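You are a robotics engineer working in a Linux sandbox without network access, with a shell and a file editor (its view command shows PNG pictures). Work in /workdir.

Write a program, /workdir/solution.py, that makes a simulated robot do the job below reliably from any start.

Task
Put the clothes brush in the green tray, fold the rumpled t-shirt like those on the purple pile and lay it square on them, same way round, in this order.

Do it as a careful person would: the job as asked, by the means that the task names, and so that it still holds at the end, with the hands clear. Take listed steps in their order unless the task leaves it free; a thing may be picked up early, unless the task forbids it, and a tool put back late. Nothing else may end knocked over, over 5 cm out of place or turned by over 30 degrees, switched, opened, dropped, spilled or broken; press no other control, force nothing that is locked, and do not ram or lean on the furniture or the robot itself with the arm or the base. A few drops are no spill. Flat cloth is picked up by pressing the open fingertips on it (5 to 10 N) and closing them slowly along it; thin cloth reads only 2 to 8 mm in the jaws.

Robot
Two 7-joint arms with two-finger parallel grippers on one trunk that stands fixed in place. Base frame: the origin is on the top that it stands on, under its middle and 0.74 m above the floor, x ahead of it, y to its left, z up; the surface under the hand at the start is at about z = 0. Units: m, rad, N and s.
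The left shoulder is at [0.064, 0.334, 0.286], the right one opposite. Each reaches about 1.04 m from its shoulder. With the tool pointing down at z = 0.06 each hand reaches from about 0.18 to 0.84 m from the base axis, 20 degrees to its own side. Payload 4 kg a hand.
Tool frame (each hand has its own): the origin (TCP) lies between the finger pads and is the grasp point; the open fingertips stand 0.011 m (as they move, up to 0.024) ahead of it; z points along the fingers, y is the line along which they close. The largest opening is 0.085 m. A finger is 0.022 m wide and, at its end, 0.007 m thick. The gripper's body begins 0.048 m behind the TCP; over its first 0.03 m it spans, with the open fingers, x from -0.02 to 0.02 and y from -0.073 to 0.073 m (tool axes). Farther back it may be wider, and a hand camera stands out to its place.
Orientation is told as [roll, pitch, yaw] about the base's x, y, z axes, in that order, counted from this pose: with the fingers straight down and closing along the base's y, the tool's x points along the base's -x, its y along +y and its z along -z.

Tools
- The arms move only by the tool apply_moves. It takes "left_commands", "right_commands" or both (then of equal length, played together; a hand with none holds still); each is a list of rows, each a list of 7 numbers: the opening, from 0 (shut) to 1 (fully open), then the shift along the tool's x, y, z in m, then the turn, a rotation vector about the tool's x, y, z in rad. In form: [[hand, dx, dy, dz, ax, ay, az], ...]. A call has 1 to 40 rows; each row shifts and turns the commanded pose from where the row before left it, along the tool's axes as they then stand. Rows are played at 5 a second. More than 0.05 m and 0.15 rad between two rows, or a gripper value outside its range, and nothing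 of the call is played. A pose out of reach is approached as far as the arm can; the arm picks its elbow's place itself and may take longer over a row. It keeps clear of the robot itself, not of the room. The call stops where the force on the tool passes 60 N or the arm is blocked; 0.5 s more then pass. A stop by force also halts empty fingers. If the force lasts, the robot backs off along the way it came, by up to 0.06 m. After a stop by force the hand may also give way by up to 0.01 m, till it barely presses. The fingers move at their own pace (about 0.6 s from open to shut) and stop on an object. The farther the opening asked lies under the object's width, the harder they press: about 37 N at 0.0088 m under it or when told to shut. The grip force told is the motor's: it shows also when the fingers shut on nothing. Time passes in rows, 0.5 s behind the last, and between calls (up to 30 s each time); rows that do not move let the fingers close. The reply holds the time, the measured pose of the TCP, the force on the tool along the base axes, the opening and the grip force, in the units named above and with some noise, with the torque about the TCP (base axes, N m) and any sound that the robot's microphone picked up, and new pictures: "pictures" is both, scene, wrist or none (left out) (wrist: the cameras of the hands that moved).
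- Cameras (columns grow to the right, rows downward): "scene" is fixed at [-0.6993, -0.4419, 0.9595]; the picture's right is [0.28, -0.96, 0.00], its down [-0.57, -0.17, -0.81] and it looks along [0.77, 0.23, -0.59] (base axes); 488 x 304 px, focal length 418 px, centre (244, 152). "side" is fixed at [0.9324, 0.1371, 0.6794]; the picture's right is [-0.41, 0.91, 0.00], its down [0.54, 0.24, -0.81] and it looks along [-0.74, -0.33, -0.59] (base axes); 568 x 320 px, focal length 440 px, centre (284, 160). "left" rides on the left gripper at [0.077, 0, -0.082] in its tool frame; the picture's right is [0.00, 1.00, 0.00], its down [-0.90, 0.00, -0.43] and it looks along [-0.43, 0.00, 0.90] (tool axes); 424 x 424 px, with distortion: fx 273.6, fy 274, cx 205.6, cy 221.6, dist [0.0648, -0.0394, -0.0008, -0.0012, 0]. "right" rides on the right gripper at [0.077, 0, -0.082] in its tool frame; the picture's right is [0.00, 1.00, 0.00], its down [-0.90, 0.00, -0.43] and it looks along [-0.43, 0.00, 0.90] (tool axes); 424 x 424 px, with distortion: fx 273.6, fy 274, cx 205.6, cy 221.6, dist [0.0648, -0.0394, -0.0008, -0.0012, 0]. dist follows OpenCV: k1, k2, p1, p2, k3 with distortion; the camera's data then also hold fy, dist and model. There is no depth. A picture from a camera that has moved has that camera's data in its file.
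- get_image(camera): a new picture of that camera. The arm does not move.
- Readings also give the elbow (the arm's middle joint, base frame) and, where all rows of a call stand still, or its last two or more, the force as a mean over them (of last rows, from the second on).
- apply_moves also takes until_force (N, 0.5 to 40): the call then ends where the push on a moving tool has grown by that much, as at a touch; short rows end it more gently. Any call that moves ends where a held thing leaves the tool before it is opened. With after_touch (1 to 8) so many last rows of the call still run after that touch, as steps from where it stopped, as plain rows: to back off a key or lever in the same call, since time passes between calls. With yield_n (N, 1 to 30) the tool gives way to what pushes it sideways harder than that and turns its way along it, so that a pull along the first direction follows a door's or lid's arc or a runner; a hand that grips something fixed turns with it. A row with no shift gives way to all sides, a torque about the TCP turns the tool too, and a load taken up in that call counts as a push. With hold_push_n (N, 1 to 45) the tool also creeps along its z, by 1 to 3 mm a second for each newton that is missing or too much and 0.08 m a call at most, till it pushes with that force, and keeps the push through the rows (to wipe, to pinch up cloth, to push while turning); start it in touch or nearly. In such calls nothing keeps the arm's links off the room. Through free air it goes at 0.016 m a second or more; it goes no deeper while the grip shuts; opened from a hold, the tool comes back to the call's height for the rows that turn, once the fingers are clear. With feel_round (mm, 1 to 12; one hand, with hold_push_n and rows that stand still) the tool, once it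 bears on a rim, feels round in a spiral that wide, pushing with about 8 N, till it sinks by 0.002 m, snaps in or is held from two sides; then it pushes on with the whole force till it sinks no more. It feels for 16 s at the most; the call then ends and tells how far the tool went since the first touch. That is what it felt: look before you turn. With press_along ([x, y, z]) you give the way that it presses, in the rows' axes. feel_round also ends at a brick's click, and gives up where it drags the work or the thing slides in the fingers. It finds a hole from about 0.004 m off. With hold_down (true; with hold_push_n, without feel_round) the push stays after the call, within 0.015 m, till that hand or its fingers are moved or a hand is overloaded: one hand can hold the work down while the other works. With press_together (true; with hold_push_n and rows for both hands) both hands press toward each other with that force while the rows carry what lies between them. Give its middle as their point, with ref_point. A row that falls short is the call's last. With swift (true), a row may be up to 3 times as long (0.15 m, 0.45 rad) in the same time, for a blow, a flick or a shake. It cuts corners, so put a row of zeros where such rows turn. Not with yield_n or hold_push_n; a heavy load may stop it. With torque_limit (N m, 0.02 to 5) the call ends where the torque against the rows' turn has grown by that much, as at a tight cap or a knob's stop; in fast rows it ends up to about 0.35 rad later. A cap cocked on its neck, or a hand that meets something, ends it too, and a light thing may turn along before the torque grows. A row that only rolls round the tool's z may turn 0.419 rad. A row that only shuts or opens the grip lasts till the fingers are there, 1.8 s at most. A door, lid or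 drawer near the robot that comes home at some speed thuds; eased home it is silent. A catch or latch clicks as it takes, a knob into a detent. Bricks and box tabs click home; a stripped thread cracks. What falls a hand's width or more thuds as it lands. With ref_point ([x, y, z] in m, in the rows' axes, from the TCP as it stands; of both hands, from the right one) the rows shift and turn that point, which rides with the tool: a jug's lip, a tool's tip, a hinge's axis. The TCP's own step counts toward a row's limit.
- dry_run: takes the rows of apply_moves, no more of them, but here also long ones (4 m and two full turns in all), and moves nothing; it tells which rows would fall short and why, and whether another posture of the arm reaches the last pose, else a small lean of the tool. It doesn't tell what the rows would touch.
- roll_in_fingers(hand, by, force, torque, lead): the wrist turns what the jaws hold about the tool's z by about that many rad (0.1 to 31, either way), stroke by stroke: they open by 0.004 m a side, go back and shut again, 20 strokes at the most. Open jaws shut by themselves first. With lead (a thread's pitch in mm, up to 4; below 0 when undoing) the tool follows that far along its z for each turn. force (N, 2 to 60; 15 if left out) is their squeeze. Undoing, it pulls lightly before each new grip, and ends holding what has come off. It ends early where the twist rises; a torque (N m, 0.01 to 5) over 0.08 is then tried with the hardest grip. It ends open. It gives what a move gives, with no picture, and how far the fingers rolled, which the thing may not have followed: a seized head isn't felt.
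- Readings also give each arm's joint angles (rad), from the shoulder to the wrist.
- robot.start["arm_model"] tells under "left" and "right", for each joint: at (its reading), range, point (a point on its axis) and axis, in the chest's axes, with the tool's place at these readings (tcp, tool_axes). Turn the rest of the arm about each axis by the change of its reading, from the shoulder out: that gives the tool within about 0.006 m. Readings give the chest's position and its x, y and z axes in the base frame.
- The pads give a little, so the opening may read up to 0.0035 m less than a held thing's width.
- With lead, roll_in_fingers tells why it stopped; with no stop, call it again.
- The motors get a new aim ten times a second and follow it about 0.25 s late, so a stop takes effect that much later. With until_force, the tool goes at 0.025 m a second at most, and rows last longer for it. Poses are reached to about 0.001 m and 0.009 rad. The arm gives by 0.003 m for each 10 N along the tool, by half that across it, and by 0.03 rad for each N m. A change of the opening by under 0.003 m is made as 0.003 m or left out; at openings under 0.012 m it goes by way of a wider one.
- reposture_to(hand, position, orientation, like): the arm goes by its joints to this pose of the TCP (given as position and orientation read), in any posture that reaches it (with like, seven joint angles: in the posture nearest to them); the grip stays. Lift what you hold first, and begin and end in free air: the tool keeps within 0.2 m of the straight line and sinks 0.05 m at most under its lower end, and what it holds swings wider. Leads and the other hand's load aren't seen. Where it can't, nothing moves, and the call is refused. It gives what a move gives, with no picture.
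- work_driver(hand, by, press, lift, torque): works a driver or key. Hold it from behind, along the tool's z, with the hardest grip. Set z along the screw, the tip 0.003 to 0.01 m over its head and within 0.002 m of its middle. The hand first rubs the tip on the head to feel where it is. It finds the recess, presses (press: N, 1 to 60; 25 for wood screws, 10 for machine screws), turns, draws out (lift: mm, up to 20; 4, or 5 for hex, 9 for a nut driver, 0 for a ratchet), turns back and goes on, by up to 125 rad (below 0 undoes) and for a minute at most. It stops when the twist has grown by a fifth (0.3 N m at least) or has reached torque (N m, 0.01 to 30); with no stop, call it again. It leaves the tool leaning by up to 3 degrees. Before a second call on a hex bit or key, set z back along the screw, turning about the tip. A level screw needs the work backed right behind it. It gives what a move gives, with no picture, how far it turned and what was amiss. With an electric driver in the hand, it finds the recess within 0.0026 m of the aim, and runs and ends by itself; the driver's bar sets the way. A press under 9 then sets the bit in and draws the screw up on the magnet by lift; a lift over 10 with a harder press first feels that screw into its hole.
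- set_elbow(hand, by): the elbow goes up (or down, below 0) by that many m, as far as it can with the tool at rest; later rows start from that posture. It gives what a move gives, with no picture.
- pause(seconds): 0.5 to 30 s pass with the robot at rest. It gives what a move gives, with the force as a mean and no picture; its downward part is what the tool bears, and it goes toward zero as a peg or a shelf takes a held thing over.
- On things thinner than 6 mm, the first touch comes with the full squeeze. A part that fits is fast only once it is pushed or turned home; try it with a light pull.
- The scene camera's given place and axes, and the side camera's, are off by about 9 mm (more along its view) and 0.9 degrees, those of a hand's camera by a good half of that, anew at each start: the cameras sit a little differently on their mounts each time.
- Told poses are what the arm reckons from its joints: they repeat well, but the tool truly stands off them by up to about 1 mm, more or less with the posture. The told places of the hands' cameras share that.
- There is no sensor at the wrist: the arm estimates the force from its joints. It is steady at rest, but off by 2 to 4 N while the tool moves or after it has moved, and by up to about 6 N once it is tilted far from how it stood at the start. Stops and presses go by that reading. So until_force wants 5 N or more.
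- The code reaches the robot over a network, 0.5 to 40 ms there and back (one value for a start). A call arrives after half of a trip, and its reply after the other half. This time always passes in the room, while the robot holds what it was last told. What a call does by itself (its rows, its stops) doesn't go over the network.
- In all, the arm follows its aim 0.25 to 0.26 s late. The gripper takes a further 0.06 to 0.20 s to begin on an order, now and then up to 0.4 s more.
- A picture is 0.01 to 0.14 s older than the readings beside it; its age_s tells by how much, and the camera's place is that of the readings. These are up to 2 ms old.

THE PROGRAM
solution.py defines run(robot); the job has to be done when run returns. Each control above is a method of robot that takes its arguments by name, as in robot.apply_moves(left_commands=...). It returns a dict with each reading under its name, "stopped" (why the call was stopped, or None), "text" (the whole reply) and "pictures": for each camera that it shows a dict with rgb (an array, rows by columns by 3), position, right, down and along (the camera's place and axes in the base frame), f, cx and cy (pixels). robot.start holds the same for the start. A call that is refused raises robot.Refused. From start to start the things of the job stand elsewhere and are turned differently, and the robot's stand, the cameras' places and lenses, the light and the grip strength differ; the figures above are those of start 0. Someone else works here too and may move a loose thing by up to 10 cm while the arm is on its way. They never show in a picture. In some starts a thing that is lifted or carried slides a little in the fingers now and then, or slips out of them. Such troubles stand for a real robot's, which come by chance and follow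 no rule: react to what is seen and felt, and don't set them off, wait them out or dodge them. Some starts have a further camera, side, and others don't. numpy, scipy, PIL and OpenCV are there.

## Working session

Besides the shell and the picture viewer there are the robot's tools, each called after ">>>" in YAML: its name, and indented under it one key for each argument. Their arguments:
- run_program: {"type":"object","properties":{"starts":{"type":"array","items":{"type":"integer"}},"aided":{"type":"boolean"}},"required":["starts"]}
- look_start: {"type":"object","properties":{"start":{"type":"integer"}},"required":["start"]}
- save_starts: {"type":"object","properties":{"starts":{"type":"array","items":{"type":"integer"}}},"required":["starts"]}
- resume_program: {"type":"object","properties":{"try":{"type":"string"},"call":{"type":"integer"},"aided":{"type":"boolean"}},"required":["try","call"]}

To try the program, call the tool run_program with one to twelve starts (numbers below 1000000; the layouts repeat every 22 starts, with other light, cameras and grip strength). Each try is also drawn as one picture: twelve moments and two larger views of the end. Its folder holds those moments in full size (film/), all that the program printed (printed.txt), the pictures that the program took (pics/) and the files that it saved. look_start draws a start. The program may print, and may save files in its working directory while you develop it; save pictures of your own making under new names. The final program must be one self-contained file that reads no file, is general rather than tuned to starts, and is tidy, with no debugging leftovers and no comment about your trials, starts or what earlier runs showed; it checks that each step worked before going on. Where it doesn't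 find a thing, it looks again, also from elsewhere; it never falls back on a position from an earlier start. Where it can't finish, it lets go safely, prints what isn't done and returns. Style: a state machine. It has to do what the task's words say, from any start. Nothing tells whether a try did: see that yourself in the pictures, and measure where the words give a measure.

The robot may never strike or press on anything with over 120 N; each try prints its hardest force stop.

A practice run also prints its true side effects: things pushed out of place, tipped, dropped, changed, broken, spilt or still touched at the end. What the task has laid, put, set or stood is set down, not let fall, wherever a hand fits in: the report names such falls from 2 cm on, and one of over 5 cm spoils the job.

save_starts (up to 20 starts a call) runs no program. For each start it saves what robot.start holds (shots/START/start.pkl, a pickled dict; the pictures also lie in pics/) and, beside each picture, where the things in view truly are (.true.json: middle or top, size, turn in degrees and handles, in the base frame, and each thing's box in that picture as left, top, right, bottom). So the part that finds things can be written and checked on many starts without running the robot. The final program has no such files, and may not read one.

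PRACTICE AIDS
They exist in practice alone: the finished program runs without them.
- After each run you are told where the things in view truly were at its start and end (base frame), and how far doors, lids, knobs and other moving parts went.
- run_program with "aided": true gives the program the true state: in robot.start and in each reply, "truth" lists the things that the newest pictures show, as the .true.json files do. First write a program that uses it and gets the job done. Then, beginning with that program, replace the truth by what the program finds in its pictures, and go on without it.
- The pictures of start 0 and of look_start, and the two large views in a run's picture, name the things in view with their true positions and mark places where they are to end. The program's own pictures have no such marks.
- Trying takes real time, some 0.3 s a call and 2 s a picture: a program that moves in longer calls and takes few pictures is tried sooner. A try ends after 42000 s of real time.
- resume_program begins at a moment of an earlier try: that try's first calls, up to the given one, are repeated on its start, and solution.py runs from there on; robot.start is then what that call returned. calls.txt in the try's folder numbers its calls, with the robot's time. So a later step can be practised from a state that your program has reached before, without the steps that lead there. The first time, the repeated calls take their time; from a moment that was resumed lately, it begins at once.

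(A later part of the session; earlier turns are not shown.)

View /workdir/tmp/ba.png

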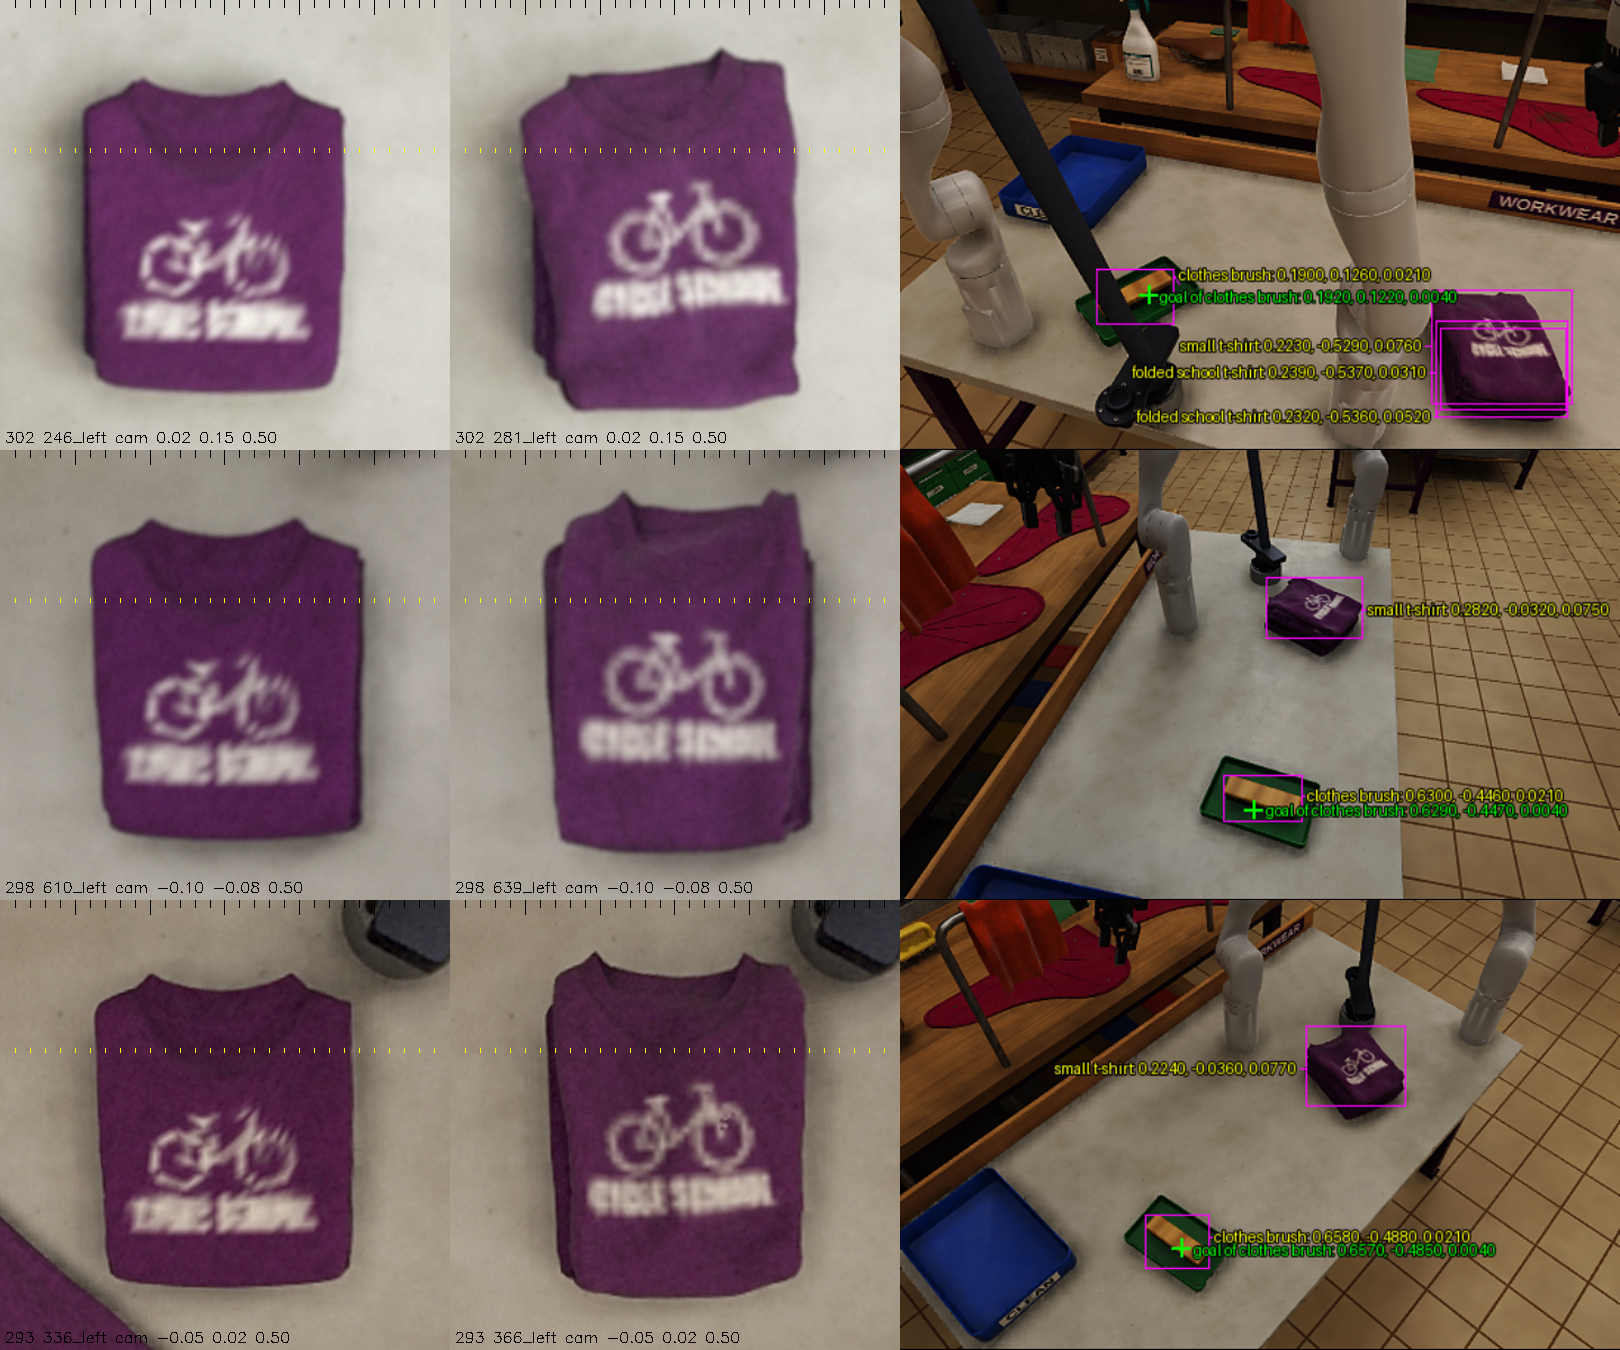

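View /workdir/runs/043_start291/film.png

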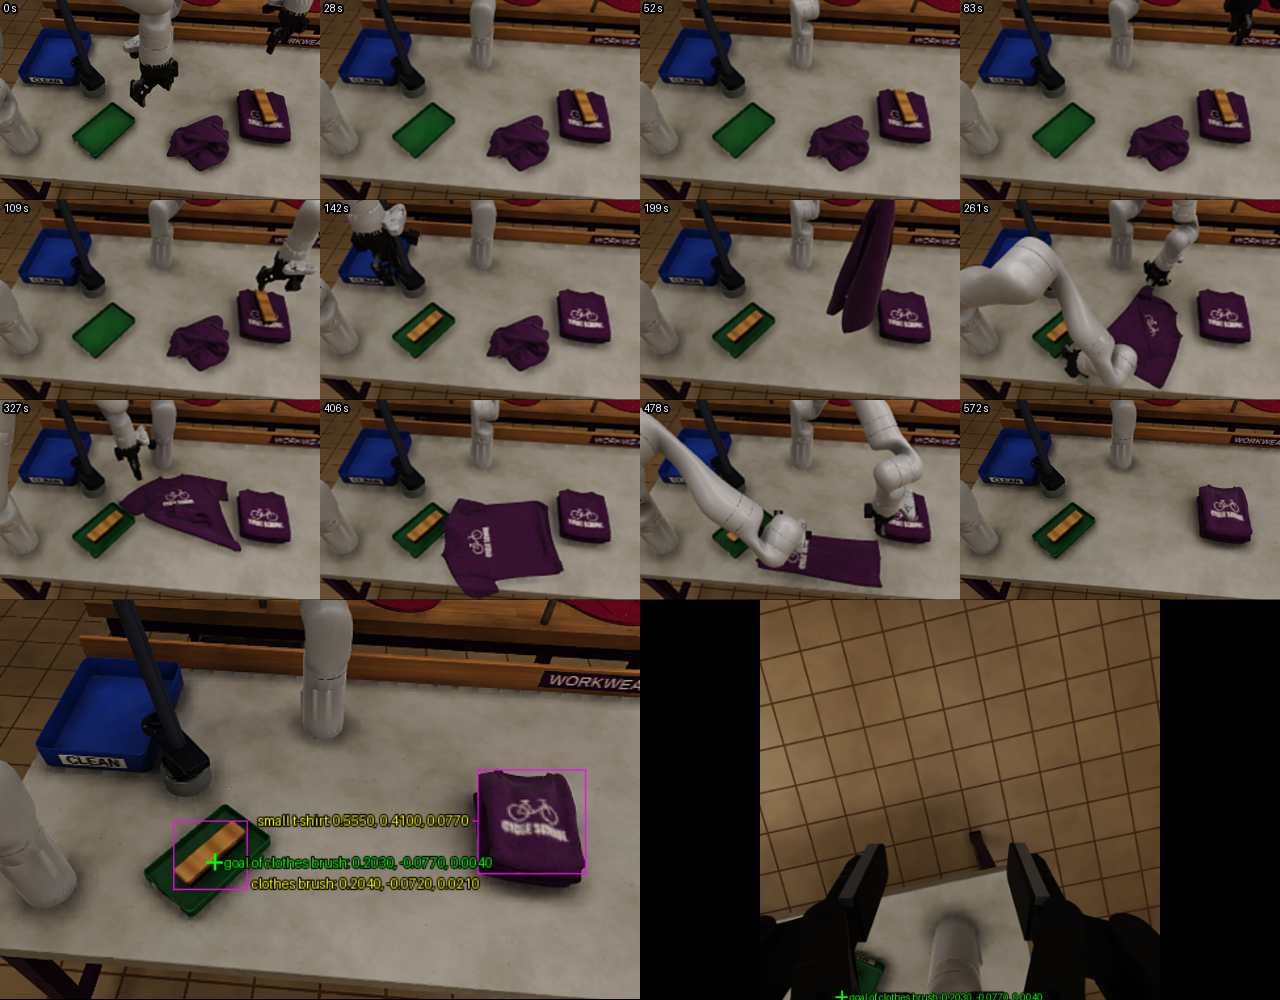

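```bash
cd /workdir && python3 tmp/ba.py 043 tr43 299 292; cmp solution.py runs/043_start306/solution.py && cmp solution.py runs/042_start264/solution.py && echo same file; cat runs/04[23]_start*/printed.txt | cut -c1-90 | sort | uniq -c | sort -rn
```

```text
same file
     21 Done.
      8 The shirt does not lie neatly on the pile.
      5 Spreading the shirt again: the side folds are off
      3 No room was found to fold the shirt in.
      2 take_brush: stopped in row 4 (left hand): the held thing left the tool; the commanded pose
      2 draw_out: stopped in row 9 (right hand): the held thing left the tool; the commanded pose 
      2 Spreading the shirt again: the first side fold is off
      1 take_off: stopped in row 3 (left hand): the held thing left the tool; the commanded pose i
      1 take_brush: stopped in row 4 (right hand): the held thing left the tool; the commanded pos
      1 spread: the cloth is not in the fingers
      1 spread: stopped in row 7 (left hand): the held thing left the tool; the commanded pose is 
      1 Not done: fold the t-shirt; lay it on the pile
```

View /workdir/tmp/ba.png

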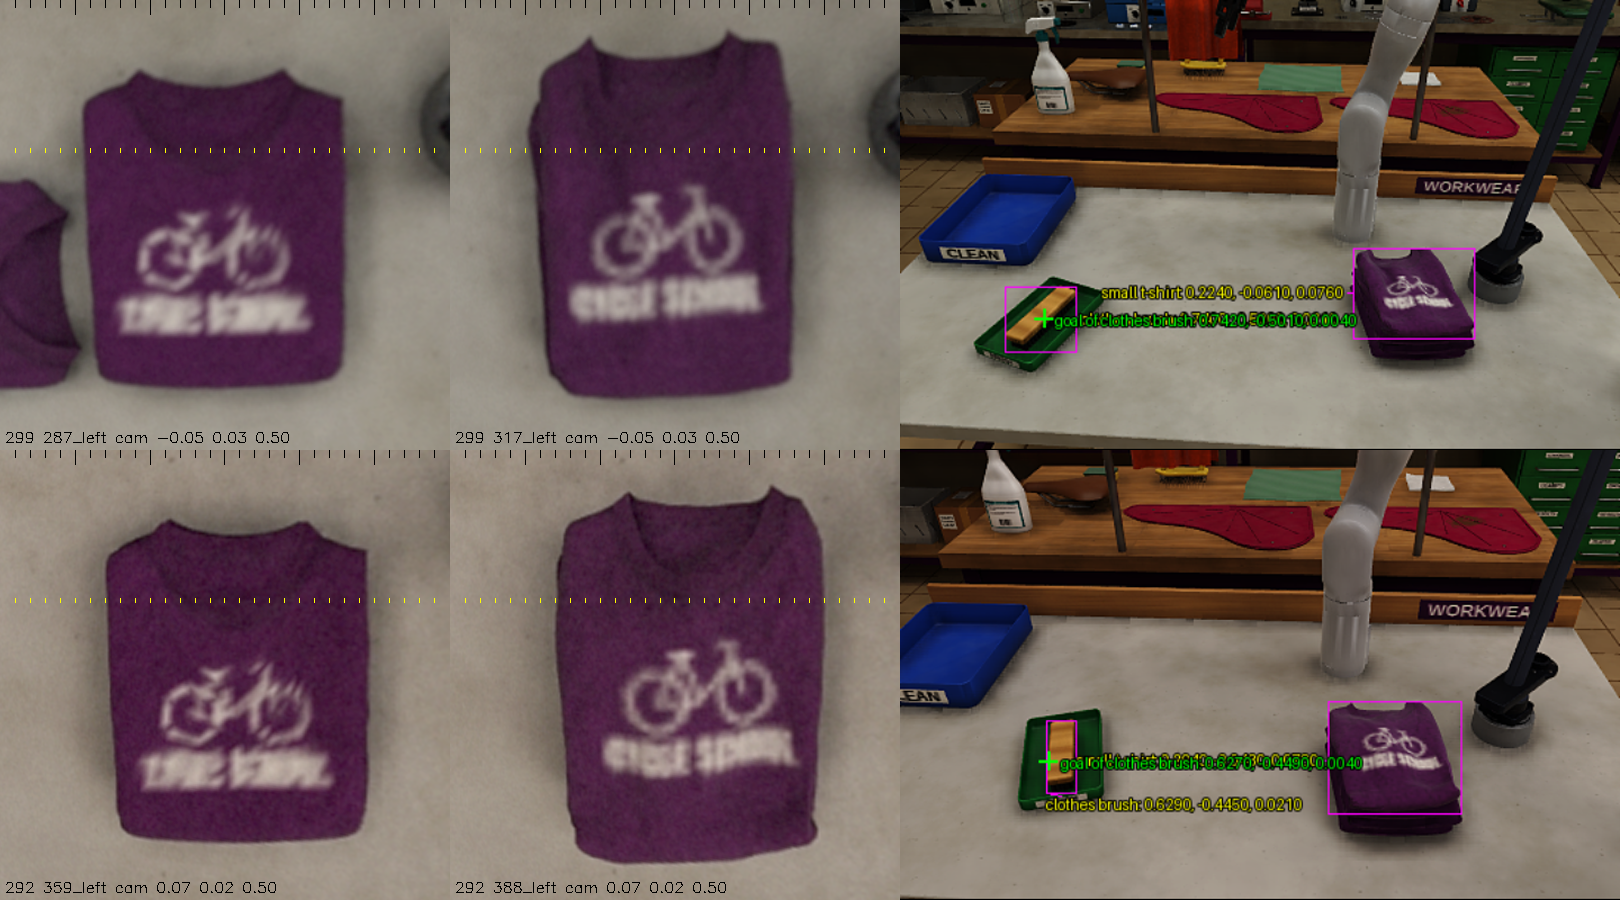

